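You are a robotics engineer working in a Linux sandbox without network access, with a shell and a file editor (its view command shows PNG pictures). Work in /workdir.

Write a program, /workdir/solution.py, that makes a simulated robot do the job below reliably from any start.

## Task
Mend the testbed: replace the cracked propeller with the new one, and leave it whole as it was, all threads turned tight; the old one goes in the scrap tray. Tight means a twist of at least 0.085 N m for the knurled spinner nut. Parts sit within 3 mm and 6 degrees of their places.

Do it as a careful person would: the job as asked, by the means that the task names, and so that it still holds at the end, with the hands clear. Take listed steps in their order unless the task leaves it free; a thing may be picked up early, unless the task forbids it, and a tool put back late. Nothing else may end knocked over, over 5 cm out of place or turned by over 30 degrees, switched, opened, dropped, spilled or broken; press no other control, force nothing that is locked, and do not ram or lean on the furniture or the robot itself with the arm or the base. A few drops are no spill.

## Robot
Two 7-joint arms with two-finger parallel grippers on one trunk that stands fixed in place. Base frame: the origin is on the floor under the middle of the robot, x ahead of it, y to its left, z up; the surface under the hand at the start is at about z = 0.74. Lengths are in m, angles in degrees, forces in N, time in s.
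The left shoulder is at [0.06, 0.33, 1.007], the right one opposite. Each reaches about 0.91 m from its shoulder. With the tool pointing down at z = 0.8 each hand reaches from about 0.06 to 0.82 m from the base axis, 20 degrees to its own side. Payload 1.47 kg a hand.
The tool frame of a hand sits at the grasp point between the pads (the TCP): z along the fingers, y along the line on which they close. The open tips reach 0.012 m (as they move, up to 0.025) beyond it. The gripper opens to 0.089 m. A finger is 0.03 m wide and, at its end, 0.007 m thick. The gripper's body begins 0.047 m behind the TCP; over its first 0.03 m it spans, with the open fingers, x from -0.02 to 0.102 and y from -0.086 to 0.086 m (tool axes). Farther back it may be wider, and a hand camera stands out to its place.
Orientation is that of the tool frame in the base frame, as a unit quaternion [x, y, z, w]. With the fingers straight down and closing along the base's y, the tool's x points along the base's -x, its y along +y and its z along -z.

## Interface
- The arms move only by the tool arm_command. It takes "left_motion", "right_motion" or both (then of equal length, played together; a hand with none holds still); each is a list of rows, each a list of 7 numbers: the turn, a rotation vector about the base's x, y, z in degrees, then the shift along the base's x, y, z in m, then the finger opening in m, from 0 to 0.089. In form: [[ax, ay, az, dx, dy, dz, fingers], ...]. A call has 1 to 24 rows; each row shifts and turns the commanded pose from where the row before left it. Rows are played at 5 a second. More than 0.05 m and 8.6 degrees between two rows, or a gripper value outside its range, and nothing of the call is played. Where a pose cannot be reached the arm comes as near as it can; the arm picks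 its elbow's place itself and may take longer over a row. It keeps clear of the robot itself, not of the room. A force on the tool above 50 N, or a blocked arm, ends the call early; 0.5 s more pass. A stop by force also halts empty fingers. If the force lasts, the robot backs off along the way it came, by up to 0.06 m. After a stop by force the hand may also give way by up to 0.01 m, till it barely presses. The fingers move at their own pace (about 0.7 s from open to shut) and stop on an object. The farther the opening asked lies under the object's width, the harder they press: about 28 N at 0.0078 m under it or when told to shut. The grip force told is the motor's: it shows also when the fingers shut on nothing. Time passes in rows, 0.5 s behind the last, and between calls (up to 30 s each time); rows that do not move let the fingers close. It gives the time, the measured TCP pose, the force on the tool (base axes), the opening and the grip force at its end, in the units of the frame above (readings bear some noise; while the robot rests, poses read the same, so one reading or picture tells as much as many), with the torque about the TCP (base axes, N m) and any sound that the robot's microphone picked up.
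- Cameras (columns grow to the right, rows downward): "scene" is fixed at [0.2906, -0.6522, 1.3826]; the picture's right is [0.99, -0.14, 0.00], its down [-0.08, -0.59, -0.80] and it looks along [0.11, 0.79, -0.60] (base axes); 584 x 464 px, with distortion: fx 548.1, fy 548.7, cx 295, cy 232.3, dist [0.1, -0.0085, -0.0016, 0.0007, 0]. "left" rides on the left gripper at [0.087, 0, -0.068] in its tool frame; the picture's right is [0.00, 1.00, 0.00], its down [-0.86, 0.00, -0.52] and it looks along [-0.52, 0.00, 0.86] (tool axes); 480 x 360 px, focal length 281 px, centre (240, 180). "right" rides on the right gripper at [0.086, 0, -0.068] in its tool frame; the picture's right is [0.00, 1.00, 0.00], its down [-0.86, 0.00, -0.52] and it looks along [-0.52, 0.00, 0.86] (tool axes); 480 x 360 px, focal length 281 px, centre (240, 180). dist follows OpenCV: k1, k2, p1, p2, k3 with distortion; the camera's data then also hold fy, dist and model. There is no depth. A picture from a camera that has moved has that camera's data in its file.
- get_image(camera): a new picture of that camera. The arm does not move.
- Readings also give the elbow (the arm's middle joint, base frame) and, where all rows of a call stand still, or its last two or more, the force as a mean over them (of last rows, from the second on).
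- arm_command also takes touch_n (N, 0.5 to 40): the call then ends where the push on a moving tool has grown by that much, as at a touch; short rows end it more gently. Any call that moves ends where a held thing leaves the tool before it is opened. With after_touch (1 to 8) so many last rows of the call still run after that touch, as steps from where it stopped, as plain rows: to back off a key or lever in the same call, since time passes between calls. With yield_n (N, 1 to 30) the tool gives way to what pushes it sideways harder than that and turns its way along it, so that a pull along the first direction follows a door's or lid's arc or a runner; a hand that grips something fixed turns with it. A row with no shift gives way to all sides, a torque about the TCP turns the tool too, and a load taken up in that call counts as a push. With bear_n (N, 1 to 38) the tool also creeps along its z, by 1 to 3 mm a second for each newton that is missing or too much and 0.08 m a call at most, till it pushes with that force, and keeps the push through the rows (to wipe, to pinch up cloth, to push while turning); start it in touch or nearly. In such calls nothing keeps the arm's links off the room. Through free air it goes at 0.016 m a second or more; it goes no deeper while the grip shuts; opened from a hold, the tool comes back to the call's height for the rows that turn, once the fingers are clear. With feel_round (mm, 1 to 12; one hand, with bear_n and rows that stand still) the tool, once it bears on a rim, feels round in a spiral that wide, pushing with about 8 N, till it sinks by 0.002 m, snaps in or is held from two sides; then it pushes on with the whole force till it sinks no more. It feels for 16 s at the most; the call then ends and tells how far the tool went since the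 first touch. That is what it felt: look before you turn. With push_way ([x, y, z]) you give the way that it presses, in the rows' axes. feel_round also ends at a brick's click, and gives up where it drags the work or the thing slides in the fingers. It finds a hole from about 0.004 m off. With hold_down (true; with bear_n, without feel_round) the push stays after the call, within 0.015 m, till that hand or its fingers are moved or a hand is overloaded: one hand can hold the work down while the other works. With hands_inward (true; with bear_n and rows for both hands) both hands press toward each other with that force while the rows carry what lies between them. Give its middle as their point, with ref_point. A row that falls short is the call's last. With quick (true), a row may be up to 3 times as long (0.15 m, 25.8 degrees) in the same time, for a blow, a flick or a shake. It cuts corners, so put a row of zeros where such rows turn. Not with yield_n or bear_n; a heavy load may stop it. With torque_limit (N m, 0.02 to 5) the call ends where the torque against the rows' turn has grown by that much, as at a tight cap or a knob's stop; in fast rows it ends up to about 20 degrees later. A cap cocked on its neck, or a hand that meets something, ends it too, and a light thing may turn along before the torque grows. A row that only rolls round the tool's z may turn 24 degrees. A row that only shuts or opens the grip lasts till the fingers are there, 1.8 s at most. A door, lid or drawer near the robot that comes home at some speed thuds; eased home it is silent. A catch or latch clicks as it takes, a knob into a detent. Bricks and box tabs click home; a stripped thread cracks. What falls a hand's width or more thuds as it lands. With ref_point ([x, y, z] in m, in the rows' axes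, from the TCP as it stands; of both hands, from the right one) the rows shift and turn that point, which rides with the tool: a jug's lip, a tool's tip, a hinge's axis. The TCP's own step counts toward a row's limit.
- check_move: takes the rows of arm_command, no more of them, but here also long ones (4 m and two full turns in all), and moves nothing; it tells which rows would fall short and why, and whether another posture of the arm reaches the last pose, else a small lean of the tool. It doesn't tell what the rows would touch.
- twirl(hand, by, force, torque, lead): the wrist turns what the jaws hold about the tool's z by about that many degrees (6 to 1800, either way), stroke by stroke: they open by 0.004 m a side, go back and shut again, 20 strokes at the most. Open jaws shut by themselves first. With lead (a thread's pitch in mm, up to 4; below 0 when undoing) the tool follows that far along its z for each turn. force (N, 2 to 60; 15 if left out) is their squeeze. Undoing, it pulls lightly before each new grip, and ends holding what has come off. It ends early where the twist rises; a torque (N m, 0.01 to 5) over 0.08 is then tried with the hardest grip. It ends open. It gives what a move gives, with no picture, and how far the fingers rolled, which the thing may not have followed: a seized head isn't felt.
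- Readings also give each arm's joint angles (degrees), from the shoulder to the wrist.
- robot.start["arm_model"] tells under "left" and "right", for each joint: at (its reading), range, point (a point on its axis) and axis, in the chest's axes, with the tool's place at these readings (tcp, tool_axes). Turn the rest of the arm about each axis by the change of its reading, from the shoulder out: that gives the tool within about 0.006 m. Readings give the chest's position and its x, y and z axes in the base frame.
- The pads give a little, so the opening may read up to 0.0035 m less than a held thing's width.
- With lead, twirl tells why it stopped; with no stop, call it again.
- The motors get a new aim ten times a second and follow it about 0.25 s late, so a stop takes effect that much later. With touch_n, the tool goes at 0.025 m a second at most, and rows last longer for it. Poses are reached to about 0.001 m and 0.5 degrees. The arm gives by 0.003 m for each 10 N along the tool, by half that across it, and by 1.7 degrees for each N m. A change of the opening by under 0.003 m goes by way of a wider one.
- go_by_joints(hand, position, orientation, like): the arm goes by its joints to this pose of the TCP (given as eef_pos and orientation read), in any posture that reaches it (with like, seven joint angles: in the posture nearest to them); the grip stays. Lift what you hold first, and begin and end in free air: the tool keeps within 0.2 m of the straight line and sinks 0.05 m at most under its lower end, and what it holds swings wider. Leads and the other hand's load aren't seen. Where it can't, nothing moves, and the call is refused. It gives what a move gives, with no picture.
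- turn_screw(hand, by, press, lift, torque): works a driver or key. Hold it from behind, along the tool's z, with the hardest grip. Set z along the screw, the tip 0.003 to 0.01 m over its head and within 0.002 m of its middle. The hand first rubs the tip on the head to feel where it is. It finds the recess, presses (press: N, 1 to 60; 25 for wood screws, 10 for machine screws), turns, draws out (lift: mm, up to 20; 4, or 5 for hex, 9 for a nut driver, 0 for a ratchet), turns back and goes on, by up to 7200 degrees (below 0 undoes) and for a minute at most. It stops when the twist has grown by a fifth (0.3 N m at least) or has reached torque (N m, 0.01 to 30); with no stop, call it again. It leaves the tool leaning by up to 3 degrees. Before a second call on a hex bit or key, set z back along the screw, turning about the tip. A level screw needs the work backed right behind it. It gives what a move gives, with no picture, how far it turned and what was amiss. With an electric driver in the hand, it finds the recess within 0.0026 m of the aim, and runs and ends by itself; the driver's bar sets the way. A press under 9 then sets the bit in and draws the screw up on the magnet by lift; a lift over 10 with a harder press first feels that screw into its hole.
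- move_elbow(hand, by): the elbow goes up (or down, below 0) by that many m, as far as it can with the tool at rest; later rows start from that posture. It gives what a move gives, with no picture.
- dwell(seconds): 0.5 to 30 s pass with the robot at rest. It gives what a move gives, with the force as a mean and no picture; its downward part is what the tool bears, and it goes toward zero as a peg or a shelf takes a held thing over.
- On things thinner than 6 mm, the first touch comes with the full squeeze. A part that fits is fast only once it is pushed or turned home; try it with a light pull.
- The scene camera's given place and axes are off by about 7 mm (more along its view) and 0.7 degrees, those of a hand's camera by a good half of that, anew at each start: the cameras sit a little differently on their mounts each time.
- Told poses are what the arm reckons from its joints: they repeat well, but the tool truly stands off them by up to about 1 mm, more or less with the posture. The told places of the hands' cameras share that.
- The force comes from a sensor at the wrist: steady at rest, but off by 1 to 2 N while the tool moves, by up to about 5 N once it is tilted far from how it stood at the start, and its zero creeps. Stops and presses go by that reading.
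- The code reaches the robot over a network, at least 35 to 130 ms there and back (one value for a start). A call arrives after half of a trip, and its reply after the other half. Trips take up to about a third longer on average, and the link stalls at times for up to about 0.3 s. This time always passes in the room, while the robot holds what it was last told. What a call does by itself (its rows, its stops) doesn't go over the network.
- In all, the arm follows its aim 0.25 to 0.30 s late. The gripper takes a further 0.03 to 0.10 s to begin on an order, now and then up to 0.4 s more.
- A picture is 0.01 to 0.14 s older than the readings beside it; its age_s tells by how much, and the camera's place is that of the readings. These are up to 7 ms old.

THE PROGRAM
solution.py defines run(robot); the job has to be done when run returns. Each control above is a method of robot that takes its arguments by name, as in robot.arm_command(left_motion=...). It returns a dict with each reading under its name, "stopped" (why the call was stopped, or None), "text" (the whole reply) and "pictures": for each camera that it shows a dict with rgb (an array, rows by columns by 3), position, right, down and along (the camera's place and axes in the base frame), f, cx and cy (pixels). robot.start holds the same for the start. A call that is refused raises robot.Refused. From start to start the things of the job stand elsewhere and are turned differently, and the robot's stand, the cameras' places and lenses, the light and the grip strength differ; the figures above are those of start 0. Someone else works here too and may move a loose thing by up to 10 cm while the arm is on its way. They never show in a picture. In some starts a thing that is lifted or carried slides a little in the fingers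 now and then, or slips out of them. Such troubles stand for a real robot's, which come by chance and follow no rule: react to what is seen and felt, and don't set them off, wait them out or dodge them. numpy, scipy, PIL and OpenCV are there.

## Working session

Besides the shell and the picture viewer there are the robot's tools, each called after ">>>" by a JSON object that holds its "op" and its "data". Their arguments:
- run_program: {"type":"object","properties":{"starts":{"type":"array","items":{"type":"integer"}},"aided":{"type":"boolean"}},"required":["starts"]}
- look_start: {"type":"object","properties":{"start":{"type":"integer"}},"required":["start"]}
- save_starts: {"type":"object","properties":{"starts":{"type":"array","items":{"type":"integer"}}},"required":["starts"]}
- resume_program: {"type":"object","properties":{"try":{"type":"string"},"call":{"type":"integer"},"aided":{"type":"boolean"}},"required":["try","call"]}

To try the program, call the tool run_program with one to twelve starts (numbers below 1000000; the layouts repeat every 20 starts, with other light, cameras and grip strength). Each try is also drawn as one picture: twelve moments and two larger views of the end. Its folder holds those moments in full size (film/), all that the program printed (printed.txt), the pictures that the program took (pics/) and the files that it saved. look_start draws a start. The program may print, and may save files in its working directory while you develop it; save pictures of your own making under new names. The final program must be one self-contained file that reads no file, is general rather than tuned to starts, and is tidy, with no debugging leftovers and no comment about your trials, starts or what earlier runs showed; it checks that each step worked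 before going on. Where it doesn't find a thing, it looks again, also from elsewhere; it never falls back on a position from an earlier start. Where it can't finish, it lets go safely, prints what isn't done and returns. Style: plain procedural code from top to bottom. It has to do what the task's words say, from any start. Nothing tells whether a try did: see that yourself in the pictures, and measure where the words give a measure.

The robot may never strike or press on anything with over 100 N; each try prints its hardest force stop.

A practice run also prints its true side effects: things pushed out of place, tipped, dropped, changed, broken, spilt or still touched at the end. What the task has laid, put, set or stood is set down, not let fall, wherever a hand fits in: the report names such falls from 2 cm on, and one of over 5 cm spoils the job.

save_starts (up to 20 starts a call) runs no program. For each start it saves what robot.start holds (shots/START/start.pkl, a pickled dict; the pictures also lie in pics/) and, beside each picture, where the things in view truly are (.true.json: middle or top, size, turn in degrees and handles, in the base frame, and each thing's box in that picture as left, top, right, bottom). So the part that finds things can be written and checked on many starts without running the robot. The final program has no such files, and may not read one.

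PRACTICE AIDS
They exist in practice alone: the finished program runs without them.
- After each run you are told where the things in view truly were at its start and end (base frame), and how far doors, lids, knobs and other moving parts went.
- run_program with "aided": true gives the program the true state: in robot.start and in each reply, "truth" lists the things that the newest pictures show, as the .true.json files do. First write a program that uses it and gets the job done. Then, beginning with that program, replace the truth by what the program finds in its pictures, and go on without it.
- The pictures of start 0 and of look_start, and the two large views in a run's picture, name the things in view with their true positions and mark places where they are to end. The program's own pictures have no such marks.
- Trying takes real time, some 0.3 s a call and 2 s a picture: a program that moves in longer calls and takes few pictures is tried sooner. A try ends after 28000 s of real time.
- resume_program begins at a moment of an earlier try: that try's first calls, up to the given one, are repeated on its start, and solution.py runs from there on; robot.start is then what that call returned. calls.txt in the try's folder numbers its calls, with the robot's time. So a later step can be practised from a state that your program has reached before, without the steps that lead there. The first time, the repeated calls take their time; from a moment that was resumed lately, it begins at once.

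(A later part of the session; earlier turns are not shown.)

```bash
cd /workdir; sed -n 430,1080p solution.py
```

```text
    """The tool's pose at a height over a place, drawn back so that the camera sees more of it."""
    return frame(*place[:2, 3], z, 90 * arm.side) @ frame(x=-back) @ DOWN


def withdraw(arm):
    travel(arm, frame(0.28, arm.side * 0.48, 1.08, arm.side * 140) @ DOWN)


def clearance(arm, part, tool):
    """How near fingers and hand, in this pose, come to the testbed and to the other things."""
    places = arm.scene.places
    points = [apply(places[other.name], other.bulk) for other in LOOSE if other is not part and other.name in places]
    x, y, z = apply(inv(tool), np.vstack(points + [apply(arm.scene.bed, FIXTURES)])).T
    fingers = np.max([abs(x) - 0.015, abs(y) - part.opening / 2 - 0.02 + z / 2, z - 0.025], 0)
    body = np.max([-0.03 - x, x - 0.102, abs(y) - 0.086, z + 0.047], 0)
    return np.minimum(fingers, body).min()


# ---------------------------------------------------------------- looking

def look(arm):
    """A picture of the hand's camera at rest."""
    call(arm, "dwell", seconds=0.5)
    view = make_view(arm.robot.get_image(camera=arm.name)["pictures"][arm.name], arm.correction)
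    if arm.mount is None:
        view.tool = measured(arm)
    else:
        view.tool = view.told @ inv(arm.mount)
        arm.aim = mean_pose([arm.aim, view.tool])
    return view


def look_from(arm, station):
    """A picture from a station, or from as near to it as the hand gets."""
    try:
        travel(arm, station)
    except Mishap:
        if arm.held and not gripping(arm):
            raise
    return look(arm)


def find_testbed(arm):
    """The testbed's rough pose, from where the hand stands or else from along the table."""
    for station in (arm.aim, frame(0.35, 0.2, 1.1) @ DOWN, frame(0.35, 0.0, 1.1) @ DOWN):
        view = look_from(arm, station)
        guesses = spot(view, PLATE, station, TABLE, 0.4)
        if guesses:
            pose, share = fit(view, PLATE.shapes, guesses, [0.01, 0.01, 0.01, 0, 0, 5], (12, 8, 4, 2))
            if share > 0.4:
                return frame(*pose[:2, 3], TABLE, wrap(heading(pose), 90))
    raise Mishap("the testbed was not found")


def fit_camera(views, mount, bed):
    """The camera's error and the testbed's pose that suit the plate and the open fingers, and their agreement.
    The dark fingers are sought in the brightest of the views, pixel by pixel."""
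    def plate(view):
        return view, PLATE.shapes, lambda step: inv(view.told @ rough @ nudge(step)) @ bed @ frame(*step[6:])

    first, steps = views[0], (-0.007, 0, 0.007)
    hand = SimpleNamespace(rgb=np.max([view.rgb for view in views], 0), camera=mount, f=first.f, centre=first.centre)
    shifts = [frame(*shift) for shift in product(steps, repeat=3)]
    rough = inv(mount) @ inv(fit(hand, FINGERS, shifts, [0.005] * 3 + [0] * 3, (12, 6, 3))[0]) @ mount
    first.camera = first.told @ rough
    bed, _ = fit(first, PLATE.shapes, [bed @ frame(*shift) for shift in product(steps, repeat=2)],
                 [0.01, 0.01, 0, 0, 0, 3])
    fingers = hand, FINGERS, lambda step: inv(mount @ rough @ nudge(step))
    step = solve([fingers] * len(views) + [plate(view) for view in views],
                 [0.003] * 3 + [0.4] * 3 + [0.005, 0.005, 0.0002, 2], (6, 4, 3, 2, 2))
    correction, bed = rough @ nudge(step), bed @ frame(*step[6:])
    first.camera, hand.camera = first.told @ correction, mount @ correction
    return correction, bed, min(agreement(first, PLATE.shapes, bed), agreement(hand, FINGERS, np.eye(4)))


def calibrate(arm):
    """Find how the hand's camera truly sits, from three pictures of the testbed."""
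    arm.opening, bed = WIDEST, arm.scene.bed
    for turn in (0, 25, -25):
        views = [look_from(arm, outward(arm, bed @ frame(x=aside), z, back) @ frame(yaw=turn))
                 for aside, back, z in ((-0.03, 0.04, 1.0), (0.04, 0.03, 0.965), (0.005, 0.025, 0.94))]
        mount = mean_pose([inv(view.tool) @ view.told for view in views])
        correction, pose, share = fit_camera(views, mount, bed)
        if share > 0.4:
            arm.mount, arm.correction, arm.scene.bed = mount, correction, at_height(pose, TABLE)
            return
    raise Mishap(f"the {arm.name} camera could not be calibrated")


def find_axis(arm, view):
    """Place the testbed anew, as the arm's error changes with its posture."""
    pose, share = fit(view, PLATE.shapes, [arm.scene.bed], [0.002, 0.002, 0.0002, 0, 0, 0.3], (4, 2, 2))
    if share > PLATE.proof and apart(pose, arm.scene.bed) < 0.002:
        arm.scene.bed = at_height(pose, TABLE)


def seat(arm, part):
    """Where a part belongs on the testbed."""
    return at_height(arm.scene.bed, part.home) @ frame(yaw=arm.scene.blades if part in (OLD, NEW) else 90)


def sits(arm, part, pose):
    error = inv(seat(arm, part)) @ pose
    return norm(error[:3, 3]) < 0.003 and tilt(error) < 4 and abs(wrap(heading(error), part.period)) < 4


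def mounted(arm, pose):
    return apart(pose, arm.scene.bed) < 0.015 and pose[2, 3] > PLATE_TOP + 0.02


def lying(pose):
    return 45 < tilt(pose) < 110


def footing(part, pose):
    """The level pose under a part that stands or lies."""
    return pose @ inv(part.toppled) if tilt(pose) > 45 else pose


def floors(arm, part, pose):
    """The heights at which a part may stand in this place."""
    x, y = (inv(arm.scene.bed) @ pose)[:2, 3]
    offset = max(abs(x), abs(y))
    if offset > PLATE_WIDTH / 2:
        return part.floors if np.hypot(x, y) < (0.3 if part.period == ROUND else 0.45) else ()
    return () if part is TRAY else (part.home,) if offset < 0.015 else (PLATE_TOP,)


def moved(shapes, pose):
    return [(apply(pose, corners), weight) for corners, weight in shapes]


def refine_small(arm, view, part, guess):
    """The pose near a guess that suits a round part best: on the shaft, on its foot or on its side.
    On the shaft, which fixes its place, less agreement will do."""
    if mounted(arm, guess):
        heights = [frame(z=lift) @ seat(arm, part) for lift in (0, 0.004, 0.008, 0.012)]
        pose, share = fit(view, part.shapes[:1], heights, [0.0002, 0.0002, 0.003, 0, 0, 0])
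        return seat(arm, part) if sits(arm, part, pose) else pose, share + 0.15
    if lying(guess):
        guess = guess @ frame(z=part.level) @ frame(x=-part.toppled[2, 3]) @ nudge([0, 0, 0, 0, 90, 0])
    pose, share = fit(view, part.shapes, [guess], [0.003, 0.003, 0, 0, 0, 0])
    middle = frame(x=part.level - part.toppled[0, 3]) @ part.toppled
    turns = [guess @ frame(yaw=yaw) for yaw in range(0, 360, 30)]
    fallen, fallen_share = fit(view, moved(part.shapes, middle), turns, [0.003, 0.003, 0, 0, 0, 15])
    return (fallen @ middle, fallen_share) if fallen_share > share + 0.05 else (pose, share)


def refine_guard(view, guess):
    """The guard's pose, level or aslant: its knob gives the place, its rings the tilt, its spokes the turn."""
    def best(shapes, poses):
        return sorted(poses, key=lambda pose: -agreement(view, shapes, pose))

    pivot, rings = frame(z=GUARD.level), GUARD.shapes[:5]
    knob = frame(*(guess @ pivot)[:3, 3])
    knob, share = fit(view, moved(rings[:1], inv(pivot)), [knob], [0.02] * 3 + [0] * 3, (8, 4, 2))
    if share < 0.5:
        return guess, 0
    tilts = [knob @ nudge([0, 0, 0, *turn, 0]) @ inv(pivot) for turn in product(range(-30, 31, 6), repeat=2)]
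    pose, _ = fit(view, rings, best(rings, tilts)[:4], [0.005] * 3 + [5, 5, 0], (8, 5, 3, 2))
    pose = best(GUARD.shapes, [pose @ frame(yaw=yaw) for yaw in range(45)])[0]
    pose, share = fit(view, GUARD.shapes, [pose], [0.003] * 3 + [2, 2, 3])
    return best(EYELETS, [pose, pose @ frame(yaw=45)])[0], share


def refine_fallen(view, part, guess):
    """The pose of a propeller that may be aslant, upside down or on its side. There it looks alike either
    way up, but it can rest only with its top leaning upward."""
    pivot = frame(z=part.level)
    middle = frame(*(guess @ pivot)[:3, 3], heading(guess))
    tilts = [middle @ nudge([0, 0, 0, 0, pitch, 0]) @ nudge([0, 0, 0, turn, 0, 0])
             for pitch, turn in product((-14, 0, 14), (0, 80, 180, -80))]
    shapes = moved(part.shapes + [(HUB, tint(part.hue))], inv(pivot))
    pose, share = fit(view, shapes, tilts, [0.01] * 3 + [15, 10, 5], (12, 8, 5, 3, 2))
    return pose @ nudge([0, 0, 0, 180 if 95 < tilt(pose) < 125 else 0, 0, 0]) @ inv(pivot), share


def refine_long(arm, view, part, guess):
    """The pose of the tray or a propeller: level, unless a fallen one suits clearly better."""
    turns = [guess @ frame(yaw=yaw) for yaw in range(0, 180 if mounted(arm, guess) else 1, 6)]
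    pose, share = fit(view, part.shapes, turns, [0.003, 0.003, 0.0005, 0.5, 0.5, 3])
    if part is not TRAY:
        fallen, fallen_share = refine_fallen(view, part, guess)
        if fallen_share - 0.05 > share and tilt(fallen) > 6:
            return fallen, fallen_share - 0.05
    return pose, share


def find(arm, view, part, around, span):
    """The pose of a part that lies free near the given one, or None if it is not seen."""
    def refine(guess):
        if part.period == ROUND:
            return refine_small(arm, view, part, guess)
        return refine_guard(view, guess) if part is GUARD else refine_long(arm, view, part, guess)

    if apart(view.tool, arm.scene.bed) < 0.03:
        find_axis(arm, view)
    pose, share = refine(around)
    if part.period == 180 or share < max(part.proof, 0.45):
        heights = part.floors + (() if part is TRAY else (PLATE_TOP, part.home))
        others = [refine(guess) for z in heights for guess in spot(view, part, around, z, span)
                  if z in floors(arm, part, guess)]
        pose, share = max([(pose, share)] + others, key=lambda found: found[1])
    return pose if share >= part.proof else None


def pressed(pose, blade):
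    """The pose to which the pads roll a propeller, till its hub (0) or a blade (1, -1) lies flat on them."""
    turn = wrap(90 - roll(pose) - blade * BLADE_TWIST, 180) if blade else -roll(pose)
    return pose @ frame(z=NEW.level) @ nudge([0, 0, 0, turn, 0, 0]) @ frame(z=-NEW.level)


def facing(arm, yaw, period):
    """Of the turns that are alike, the one at which the wrist is most free."""
    return arm.side * (100 + wrap(arm.side * yaw - 100, period))


def approach(arm, part, pose):
    """The pose at a part's foot over which the hand had best take it. Where room is short, a round part
    is taken off its middle or askew, a propeller by a blade; so is one that is not upright."""
    def merit(way):
        level, drawback = way
        tool = level @ frame(z=part.grip) @ DOWN
        tried = any(apart(tool, other) < 0.02 and norm(difference(tool, other)[1]) < 40 for other in arm.balked)
        room = min(clearance(arm, part, tool), 0.008)
        return room - drawback - 0.006 * tried - 5e-6 * abs(swing(arm, tool) - 90) - (not 10 < swing(arm, tool) < 275)

    if part in (TRAY, GUARD):
        yaw = facing(arm, heading(pose), part.period)
        return pose @ frame(yaw=yaw - heading(pose)) if tilt(pose) > 6 else frame(*pose[:3, 3], yaw)
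    if part.period == ROUND and mounted(arm, pose):
        return frame(*pose[:3, 3], arm.side * 90)
    ways = []
    if part.period == ROUND:
        middle = frame(*pose[:3, 3])
        if lying(pose):
            ways.append((footing(part, pose), 0))
            middle = ways[0][0] @ frame(x=part.toppled[0, 3] - part.level)
        for yaw, offset in product(range(0, 360, 15), (0, -0.008, 0.008)):
            askew = 0 if not lying(pose) else 0.005 if yaw % 180 == 0 else 0.0065
            ways.append((middle @ frame(yaw=yaw) @ frame(x=offset), askew + abs(offset) / 3))
    else:
        blades = (-1, 1) if tilt(pose) > 25 else (0,) if mounted(arm, pose) else (0, -1, 1)
        for yaw, blade in product((0, 180), blades):
            x, y, z = apply(pose, np.array([blade * BLADE_GRIP, 0, part.level]))
            level = frame(x, y, max(z - part.level * (1 + abs(blade)), TABLE - 0.001), heading(pose) + yaw)
            ways.append((level, 7e-5 * abs(roll(pressed(pose, blade)))))
    return max(ways, key=merit)[0]


def hover(arm, part, pose):
    """The tool's pose from which a part is best seen; a propeller on its side is seen from across."""
    if part in (OLD, NEW) and lying(pose):
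        return frame(*pose[:3, 3], facing(arm, heading(pose) + 90, 180)) @ frame(z=0.11) @ DOWN
    return approach(arm, part, pose) @ (frame(x=-0.03, z=0.16) if part is TRAY else frame(z=part.grip + 0.035)) @ DOWN


def search(arm, part, first):
    """Look over the table from one station after another."""
    stations = [(0.08, 0.08, 90), (0.08, -0.12, 90), (0.14, 0.02, 20), (0.14, 0.18, 20), (0.08, -0.02, 200),
                (0.08, -0.3, 90)]
    for back, aside, turn in stations[first:] + stations[:first]:
        station = arm.scene.bed @ frame(-back, arm.side * aside, 0.22, arm.side * turn)
        pose = find(arm, look_from(arm, station @ DOWN), part, at_height(station, TABLE), 0.3)
        if pose is not None:
            return pose
    raise Mishap(f"the {part.name} was not found")


def locate(arm, part):
    """Hover over a part, or else search for it, till it is seen where it was seen before; its pose."""
    places = arm.scene.places
    if part is WASHER:
        places.setdefault(part.name, seat(arm, part))
    for tries in range(6):
        last = pose = None
        if part.name in places:
            if part.period == ROUND:
                make_room(arm, part)
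            travel(arm, hover(arm, part, places[part.name]))
            last = places.pop(part.name)
            pose = find(arm, look(arm), part, last, 0.12)
        pose = places[part.name] = search(arm, part, tries) if pose is None else pose
        if last is not None and apart(last, pose) < 0.009 and abs(tilt(last) - tilt(pose)) < 20:
            if abs(wrap(heading(last) - heading(pose), part.period)) < 20:
                return pose
    raise Mishap(f"the {part.name} could not be made out")


def find_blades(arm):
    """How the cracked propeller is turned on the testbed."""
    arm.scene.places[OLD.name] = seat(arm, OLD)
    pose = locate(arm, OLD)
    if not mounted(arm, pose):
        raise Mishap("the cracked propeller was not seen on the testbed")
    return wrap(heading(inv(arm.scene.bed) @ pose) + 90, 180) - 90


def in_hand(view, part, hold):
    """A part's pose in the tool's frame, allowing for a slide from the given one, and its agreement."""
    if part.period == ROUND:
        slides, spread = [frame(z=z) for z in (0, -0.004, 0.004)], [0, 0, 0.003, 0, 0, 0]
    else:
        steps = np.diag([0.005, 0, 0.005, 0, 5, 5])[[0, 2, 4, 5]]
        slides = [frame(z=0.012) @ nudge(step) @ frame(z=-0.012) for step in (np.zeros(6), *steps, *-steps)]
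        spread = [0.003, 0.001, 0.003, 0.5, 3, 3]
    pose, share = fit(view, part.shapes, [view.tool @ slide @ hold for slide in slides], spread, (8, 5, 3, 2))
    return inv(view.tool) @ pose, share


def check_hold(arm, view):
    """Follow a slide of the held part; whether its pose is known. A small round one shows only that it slid."""
    hold, share = in_hand(view, arm.held, arm.hold)
    if arm.held.period == ROUND:
        return abs(hold[2, 3] - arm.mark[2, 3]) < 0.002
    if share > arm.held.proof:
        arm.hold = hold
    return share > arm.held.proof


def free_spots(arm, part):
    """Places where the table is bare enough for a part, the nearest to the wished one first."""
    wish, radius = arm.scene.bed @ part.wish, max(part.room)
    for less, (back, aside) in product((0, 0.009), ((0, 0), (-0.06, 0), (0.06, 0), (0, -0.06), (0, 0.06))):
        view = look_from(arm, outward(arm, wish @ frame(x=aside), TABLE + 0.06 + 2 * radius, radius / 2 + back))
        places, rgb = plan(view, wish, TABLE, radius + 0.12, 0.002)
        shade = np.log(cv2.GaussianBlur(rgb.mean(2), (0, 0), 0.8) + 0.02)
        bare = (chroma(cv2.blur(rgb, (3, 3)))[1] < 0.2) & (shade > -1.2) & (norm(np.gradient(shade), axis=0) < 0.07)
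        oval = cv2.getStructuringElement(cv2.MORPH_ELLIPSE, [int((half - less) / 0.002) * 2 - 1 for half in part.room])
        spots = places[cv2.erode(bare.astype(np.uint8), oval, borderValue=0) > 0]
        if len(spots):
            return [frame(*point, 90 * arm.side) for point in spots[norm(spots - wish[:3, 3], axis=1).argsort()]]
    raise Mishap("there is no free room on the table")


# ---------------------------------------------------------------- handling

SQUEEZE, PINCHED, PITCH, TIGHT, LEAN, ROLL = 0.01, (0.0006, 0.02), 0.8, 0.15, 23, 35


def twirl(arm, by, **options):
    arm.opening = NUT.opening
    stop = call(arm, "twirl", hand=arm.name, by=by, force=20, lead=PITCH * float(np.sign(by)), **options)
    arm.aim = measured(arm)
    return stop


def unscrew(arm):
    """Undo the nut between the fingers till it comes off in them."""
    height = arm.aim[2, 3]
    for _ in range(6):
        stop = twirl(arm, -1800)
        if "come off" in stop:
            arm.opening = NUT.width - SQUEEZE
            return
        if stop:
            raise Mishap(f"undoing the nut stopped: {stop}")
        height = min(height + 0.002, SHAFT_TOP - 0.002 + NUT.grip)
        ease(arm, at_height(arm.aim, height))
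    raise Mishap("the nut does not come off")


def grasp(arm, part):
    """Take a part from wherever it lies and lift it clear."""
    arm.opening = part.opening
    pose = locate(arm, part)
    level = approach(arm, part, pose)
    if part.period != ROUND or not lying(pose):
        pose = pose @ frame(yaw=part.period * round((heading(level) - heading(pose)) / part.period))
    goal, blade = level @ frame(z=part.grip) @ DOWN, round((inv(pose) @ level)[0, 3] / BLADE_GRIP)
    hold = inv(goal) @ (pressed(pose, blade) if part in (OLD, NEW) else pose)
    travel(arm, goal @ frame(z=-0.035))
    if move(arm, goal, pace=0.004, touch=4):
        move(arm, frame(z=0.002) @ arm.aim)
    if arm.aim[2, 3] > goal[2, 3] + 0.007:
        raise Mishap(f"the fingers do not get down to the {part.name}")
    if not blade and not lying(pose):
        arm.mark, share = in_hand(look(arm), part, inv(goal) @ pose)
        if norm(arm.mark[:3, 3] - hold[:3, 3]) > 0.004 or (part.period != ROUND and share < part.proof):
            raise Mishap(f"the {part.name} is not between the fingers")
    arm.widths = PINCHED if blade else (part.width - 0.003, part.width + 0.007)
    grip(arm, 0 if blade else part.width - SQUEEZE)
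    if not gripping(arm):
        grip(arm, part.opening)
        raise Mishap(f"the fingers missed the {part.name}")
    if part is NUT and mounted(arm, pose):
        unscrew(arm)
    arm.held, arm.hold, arm.balked = part, hold, []
    del arm.scene.places[part.name]
    aslant = part.period != ROUND and tilt(pose) > 6
    ease(arm, frame(z=0.06 if aslant else 0.026 if mounted(arm, pose) else 0.015) @ arm.aim, touch=15)


def foot(arm):
    return (arm.aim @ arm.hold)[2, 3]


def release(arm, place):
    """Let go; from a pinched blade only a little, as the fingers may lean on the table."""
    part, arm.held = arm.held, None
    arm.scene.places[part.name] = place
    grip(arm, arm.reading[arm.name + "_grip_width"] + 0.009 if arm.widths is PINCHED else part.opening)


def set_down(arm, place):
    """Lower the held part till it stands in that place, and let go."""
    travel(arm, frame(z=0.03) @ place @ inv(arm.hold))
    if arm.held.period != ROUND:
        check_hold(arm, look(arm))
    travel(arm, frame(z=0.012) @ place @ inv(arm.hold))
    touched = move(arm, frame(z=-0.012) @ place @ inv(arm.hold), pace=0.0015, touch=3)
    if not touched or foot(arm) > place[2, 3] + 0.009:
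        raise Mishap(f"the {arm.held.name} did not come to rest")
    release(arm, place if tilt(place) > 55 else frame(*place[:3, 3], heading(place)))
    if arm.widths is PINCHED:
        move(arm, arm.aim @ frame(z=-0.03), pace=0.005)


def rolled(arm, by):
    """The held propeller's pose over the place where it is set down, rolled toward upright by up to that much."""
    rest = roll(DOWN @ arm.hold) - np.clip(roll(DOWN @ arm.hold), -by, by)
    return nudge([0, 0, 0.011 * min(abs(rest) / 60, 1), rest, 0, 0])


def reachable(arm, poses):
    """Of these poses for the held part, the one that leaves the leaning hand most room and is in its reach."""
    def merit(pose):
        tool = pose @ inv(arm.hold)
        return min(clearance(arm, arm.held, tool), 0.01) - 1e-5 * abs(swing(arm, tool) - 110)

    for pose in sorted(poses, key=merit, reverse=True):
        goal = pose @ inv(arm.hold)
        above = at_height(goal, arm.aim[2, 3])
        move(arm, plumb(above))
        rows = [row(arm, *difference(arm.aim, above)), row(arm, *difference(above, goal))]
        if "every row is in reach" in arm.robot.check_move(**{arm.name + "_motion": rows})["text"]:
            return pose
    raise Mishap(f"the {arm.held.name} cannot be stood up")


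def held_as(arm, pose):
    """Whether the held part lies in the fingers as it would in that pose under the hand."""
    error = inv(pose) @ frame(z=arm.held.grip) @ DOWN @ arm.hold
    return norm(error[:3, 3]) < 0.002 and tilt(error) < 5


def park(arm):
    """Put the held part on the table; one that is held on its side is leant so that it falls onto its foot."""
    place = arm.scene.guard_rest if arm.held is GUARD else free_spots(arm, arm.held)[0]
    if arm.held in (OLD, NEW):
        place = reachable(arm, [place @ frame(yaw=yaw) @ rolled(arm, ROLL) for yaw in (0, 180)])
    elif arm.held is not GUARD and held_as(arm, arm.held.toppled):
        place = reachable(arm, [place @ frame(yaw=yaw) @ nudge([0, 0, 0, 0, -LEAN, 0]) for yaw in range(-70, 181, 20)])
    elif arm.held is not GUARD:
        poses = [place @ frame(z=arm.held.grip, yaw=yaw) @ DOWN @ arm.hold for yaw in range(-70, 161, 10)]
        place = min(poses, key=lambda pose: abs(wrap(heading(footing(arm.held, pose)) - 90, 360)))
    set_down(arm, place)


def pick(arm, part):
    """Get a part into the hand; one that goes on the shaft upright and by its middle."""
    for _ in range(5):
        if arm.held is not part:
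            grasp(arm, part)
        if part in (GUARD, OLD) or held_as(arm, frame()):
            return
        park(arm)
    raise Mishap(f"the {part.name} does not stand")


def take_off(arm, part):
    """Take a part off the testbed and stand it on the table."""
    pick(arm, part)
    park(arm)
    if mounted(arm, locate(arm, part)):
        raise Mishap(f"the {part.name} is still on the testbed")


def make_room(arm, part):
    """Stand the guard elsewhere if a small part has come to lie by it or under it."""
    scene, opening = arm.scene, arm.opening
    small = [scene.places[other.name] for other in (NUT, WASHER) if other.name in scene.places]
    rest = max(scene.guard_spots, key=lambda place: min(apart(place, pose) for pose in small))
    gap = apart(scene.places[GUARD.name], scene.places[part.name])
    if gap < 0.125 and apart(rest, scene.places[part.name]) > gap + 0.015:
        scene.guard_rest = rest
        attempt(take_off, arm, GUARD)
        arm.opening = opening


def scrap(arm):
    """Lay the cracked propeller in the tray."""
    pick(arm, OLD)
    set_down(arm, at_height(approach(arm, TRAY, locate(arm, TRAY)), TRAY_FLOOR) @ rolled(arm, 5))
    pose = locate(arm, OLD)
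    tips = apply(inv(locate(arm, TRAY)) @ pose, np.array([[-0.076, 0, OLD.level], [0.076, 0, OLD.level]]))
    if (np.abs(tips) > TROUGH.max(0)).any():
        raise Mishap("the cracked propeller does not lie in the tray")


def taken(arm, slack):
    """Whether the held part is down on its seat; of the nut, whether its thread withstands a light pull."""
    if arm.held is NUT:
        return move(arm, frame(z=0.004) @ arm.aim, pace=0.001, touch=3)
    return gripping(arm) and foot(arm) < arm.held.home + slack


def insert(arm, part):
    """Bring a part over the shaft or the pins, line it up by sight and lower it till it bears."""
    pick(arm, part)
    for z in (CARRY, (PIN_TOP if part is GUARD else SHAFT_TOP) + 0.005):
        travel(arm, at_height(seat(arm, part), z) @ inv(arm.hold))
        view = look(arm)
        find_axis(arm, view)
        if not check_hold(arm, view):
            raise Mishap(f"the {part.name} has slid in the fingers")
    travel(arm, at_height(seat(arm, part), z) @ inv(arm.hold))
    move(arm, frame(z=-0.008) @ seat(arm, part) @ inv(arm.hold), pace=0.0015, touch=3)
    if not taken(arm, 0.002):
        stop = play(arm, np.zeros(3), np.zeros(3), 2, bear_n=5, feel_round=4)
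        arm.aim = measured(arm)
        if not taken(arm, 0.008 if "it sank" in stop else 0.003):
            raise Mishap(f"the {part.name} does not go on")
    if part is GUARD and not (check_hold(arm, look(arm)) and sits(arm, part, arm.aim @ arm.hold)):
        raise Mishap("the guard has missed its pins")


def put_on(arm, part):
    insert(arm, part)
    release(arm, seat(arm, part))
    if not sits(arm, part, locate(arm, part)):
        raise Mishap(f"the {part.name} does not sit right")


def screw_on(arm):
    """Start the nut on its thread, take it anew and turn it tight, with the fingertips over the washer."""
    insert(arm, NUT)
    arm.held, arm.scene.places[NUT.name] = None, arm.aim @ arm.hold
    twirl(arm, 360)
    if not mounted(arm, locate(arm, NUT)):
        raise Mishap("the nut did not stay on the shaft")
    goal = seat(arm, NUT) @ frame(z=NUT.grip + 0.003) @ DOWN
    travel(arm, goal)
    for _ in range(5):
        stop = twirl(arm, 1800, torque=TIGHT)
        if stop:
            break
        ease(arm, at_height(arm.aim, goal[2, 3]))
    if not sits(arm, NUT, locate(arm, NUT)) or "rose to the torque" not in stop:
        raise Mishap("the nut is not down and tight")


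# ---------------------------------------------------------------- the job

def recover(arm):
    """After a mishap get clear of the work. A part that is caught is let go; one that is free is
    parked, so as to grip it anew."""
    call(arm, "dwell", seconds=2)
    arm.aim, part = measured(arm), arm.held
    if part and not gripping(arm):
        arm.held = None
    if not arm.held:
        grip(arm, max(arm.opening, part.opening if part else NUT.opening))
    if arm.aim[2, 3] < CRUISE and move(arm, frame(z=0.025) @ arm.aim, pace=0.002, touch=7) and arm.held:
        release(arm, arm.aim @ arm.hold)
    if arm.held:
        park(arm)


def attempt(step, arm, *arguments):
    """Do a step, and do it again after a mishap."""
    for tries in range(10):
        try:
            if tries:
                recover(arm)
            return step(arm, *arguments)
        except (Mishap, arm.robot.Refused) as mishap:
            print(f"Mishap: {mishap}")
            if not arm.held:
                arm.balked.append(arm.aim)
    raise Defeat("a step failed again and again")


def let_go(arm):
    """Put down what the hand still holds, and take the hand away."""
    if arm.held:
        park(arm)
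    withdraw(arm)


def give_up(arm):
    """Leave the hand empty and clear; a part that finds no place is lowered till it rests on something."""
    try:
        attempt(let_go, arm)
    except Defeat:
        if arm.held:
            play(arm, [0, 0, TABLE - arm.aim[2, 3]], np.zeros(3), 24, touch_n=3)
        grip(arm, WIDEST / 2)
        play(arm, [0, 0, 0.1], np.zeros(3), 24, touch_n=8)


def run(robot):
    """Take the testbed apart, change the propeller and put it together again."""
    scene = SimpleNamespace(bed=None, blades=-90, places={}, guard_rest=None, guard_spots=[])
    left, right = make_arm(robot, scene, "left", 1), make_arm(robot, scene, "right", -1)
    to_do = ["take off guard, nut and washer", "lay the cracked propeller in the tray",
             "fit the new propeller, the washer and the nut", "fit the guard"]
    try:
        attempt(withdraw, right)
        scene.bed = attempt(find_testbed, left)
        attempt(calibrate, left)
        scene.places = {part.name: seat(left, part) for part in (GUARD, NUT, WASHER, OLD)}
        scene.guard_spots = attempt(free_spots, left, GUARD)
        scene.guard_rest = scene.guard_spots[0]
        attempt(take_off, left, GUARD)
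        scene.blades = attempt(find_blades, left)
        attempt(take_off, left, NUT)
        attempt(take_off, left, WASHER)
        attempt(withdraw, left)
        to_do.pop(0)

        attempt(calibrate, right)
        scene.places[BLOCK.name] = attempt(locate, right, NEW)
        attempt(locate, right, TRAY)
        attempt(scrap, right)
        to_do.pop(0)

        for tries in range(3):
            if tries:
                attempt(take_off, left, NUT)
                attempt(take_off, left, WASHER)
                attempt(withdraw, left)
            attempt(put_on, right, NEW)
            attempt(withdraw, right)
            attempt(put_on, left, WASHER)
            attempt(screw_on, left)
            if sits(left, NEW, attempt(locate, left, NEW)):
                break
        else:
            raise Defeat("the new propeller does not stay in line")
        to_do.pop(0)

        attempt(put_on, left, GUARD)
        to_do = ["take the hand away"]
        attempt(withdraw, left)
        print("The testbed is mended.")
    except Defeat as defeat:
        print(f"Stopped: {defeat}. Not done: {'; '.join(to_do)}.")
        give_up(left)
        give_up(right)
```

```bash
cd /workdir; ls runs/044_start1008/pics | grep png | tr '\n' ' '; echo; grep -n get_image runs/044_start1008/calls.txt | awk '{printf "%s/%ss ", $1,$2}'; echo; echo; ls runs/044_start1002/pics | grep png | tr '\n' ' '; echo; grep -n get_image runs/044_start1002/calls.txt | awk '{printf "%s/%ss ", $1,$2}'
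```

```text
000_left.png 000_right.png 000_scene.png 005_left.png 009_left.png 012_left.png 015_left.png 019_left.png 024_left.png 029_left.png 044_left.png 048_left.png 052_left.png 056_left.png 061_left.png 066_left.png 072_left.png 081_left.png 087_left.png 091_left.png 095_left.png 111_left.png 121_left.png 126_left.png 131_left.png 137_left.png 147_left.png 152_right.png 155_right.png 159_right.png 162_right.png 167_right.png 172_right.png 176_right.png 181_right.png 186_right.png 192_right.png 196_right.png 204_right.png 209_right.png 214_right.png 219_right.png 225_right.png 229_right.png 237_right.png 244_left.png 248_left.png 255_left.png 259_left.png 266_left.png 271_left.png 274_left.png 277_left.png 280_left.png 283_left.png 286_left.png 293_left.png 297_left.png 300_left.png 303_left.png 306_left.png 311_left.png 316_left.png 322_left.png 327_left.png 333_left.png 337_left.png 343_left.png 348_left.png 352_left.png 359_left.png 363_left.png 371_left.png 383_left.png 387_left.png 392_left.png 396_left.png 402_left.png 407_left.png 411_left.png 415_left.png 
4:4/6.2s 7:7/10.7s 10:10/12.9s 13:13/15.1s 16:16/18.5s 20:20/22.9s 24:24/28.2s 36:36/52.0s 39:39/56.4s 42:42/61.9s 45:45/65.9s 49:49/76.1s 53:53/81.4s 58:58/86.8s 65:65/95.8s 70:70/105.7s 73:73/111.8s 77:77/116.3s 89:89/302.2s 98:98/314.9s 103:103/322.6s 107:107/327.0s 113:113/335.0s 122:122/348.2s 127:127/359.1s 130:130/362.0s 133:133/364.2s 136:136/367.6s 141:141/379.0s 145:145/385.4s 149:149/390.8s 154:154/398.5s 158:158/405.6s 164:164/415.0s 168:168/422.2s 175:175/430.3s 180:180/437.7s 185:185/446.3s 189:189/452.2s 195:195/462.4s 199:199/465.8s 206:206/476.0s 213:213/494.9s 217:217/499.4s 223:223/509.0s 227:227/512.2s 234:234/524.1s 238:238/528.7s 241:241/533.0s 244:244/537.6s 247:247/541.9s 250:250/549.1s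 253:253/554.5s 259:259/566.4s 263:263/571.7s 266:266/575.3s 269:269/580.4s 272:272/584.2s 276:276/590.9s 281:281/602.0s 287:287/611.7s 292:292/616.9s 297:297/621.8s 301:301/625.0s 307:307/632.5s 312:312/641.9s 316:316/646.4s 322:322/655.5s 326:326/658.9s 333:333/692.2s 343:343/828.1s 347:347/831.8s 352:352/844.1s 356:356/849.4s 362:362/860.5s 366:366/865.3s 370:370/871.3s 374:374/875.1s 

000_left.png 000_right.png 000_scene.png 005_left.png 008_left.png 012_left.png 015_left.png 019_left.png 024_left.png 029_left.png 037_left.png 046_left.png 052_left.png 056_left.png 061_left.png 076_left.png 086_left.png 092_left.png 096_left.png 102_left.png 112_left.png 118_right.png 121_right.png 124_right.png 127_right.png 133_right.png 137_right.png 142_right.png 147_right.png 152_right.png 158_right.png 162_right.png 170_right.png 175_right.png 181_right.png 185_right.png 191_right.png 195_right.png 202_right.png 210_left.png 214_left.png 220_left.png 224_left.png 231_left.png 236_left.png 240_left.png 247_left.png 251_left.png 259_left.png 271_left.png 275_left.png 280_left.png 284_left.png 291_left.png 295_left.png 299_left.png 303_left.png 309_left.png 313_left.png 318_left.png 322_left.png 
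4:4/6.1s 7:7/10.7s 10:10/13.5s 13:13/16.4s 16:16/19.8s 20:20/24.2s 24:24/29.4s 31:31/43.0s 38:38/51.4s 43:43/59.8s 46:46/66.1s 50:50/70.4s 62:62/254.6s 71:71/267.4s 76:76/275.8s 80:80/280.1s 86:86/288.5s 95:95/301.1s 100:100/312.6s 103:103/315.4s 106:106/318.3s 109:109/321.4s 114:114/332.7s 118:118/340.2s 122:122/347.2s 127:127/354.3s 131:131/361.1s 137:137/370.7s 141:141/377.8s 148:148/385.7s 153:153/393.2s 158:158/401.7s 162:162/408.0s 168:168/418.2s 172:172/421.5s 178:178/430.5s 185:185/450.9s 189:189/455.5s 195:195/464.5s 199:199/467.6s 205:205/474.9s 210:210/484.4s 214:214/488.8s 220:220/497.8s 224:224/500.9s 231:231/533.6s 241:241/666.6s 245:245/670.2s 250:250/681.0s 254:254/686.2s 260:260/695.1s 264:264/699.6s 268:268/709.4s 272:272/714.5s 278:278/725.5s 282:282/729.9s 286:286/735.9s 290:290/739.3s 
```

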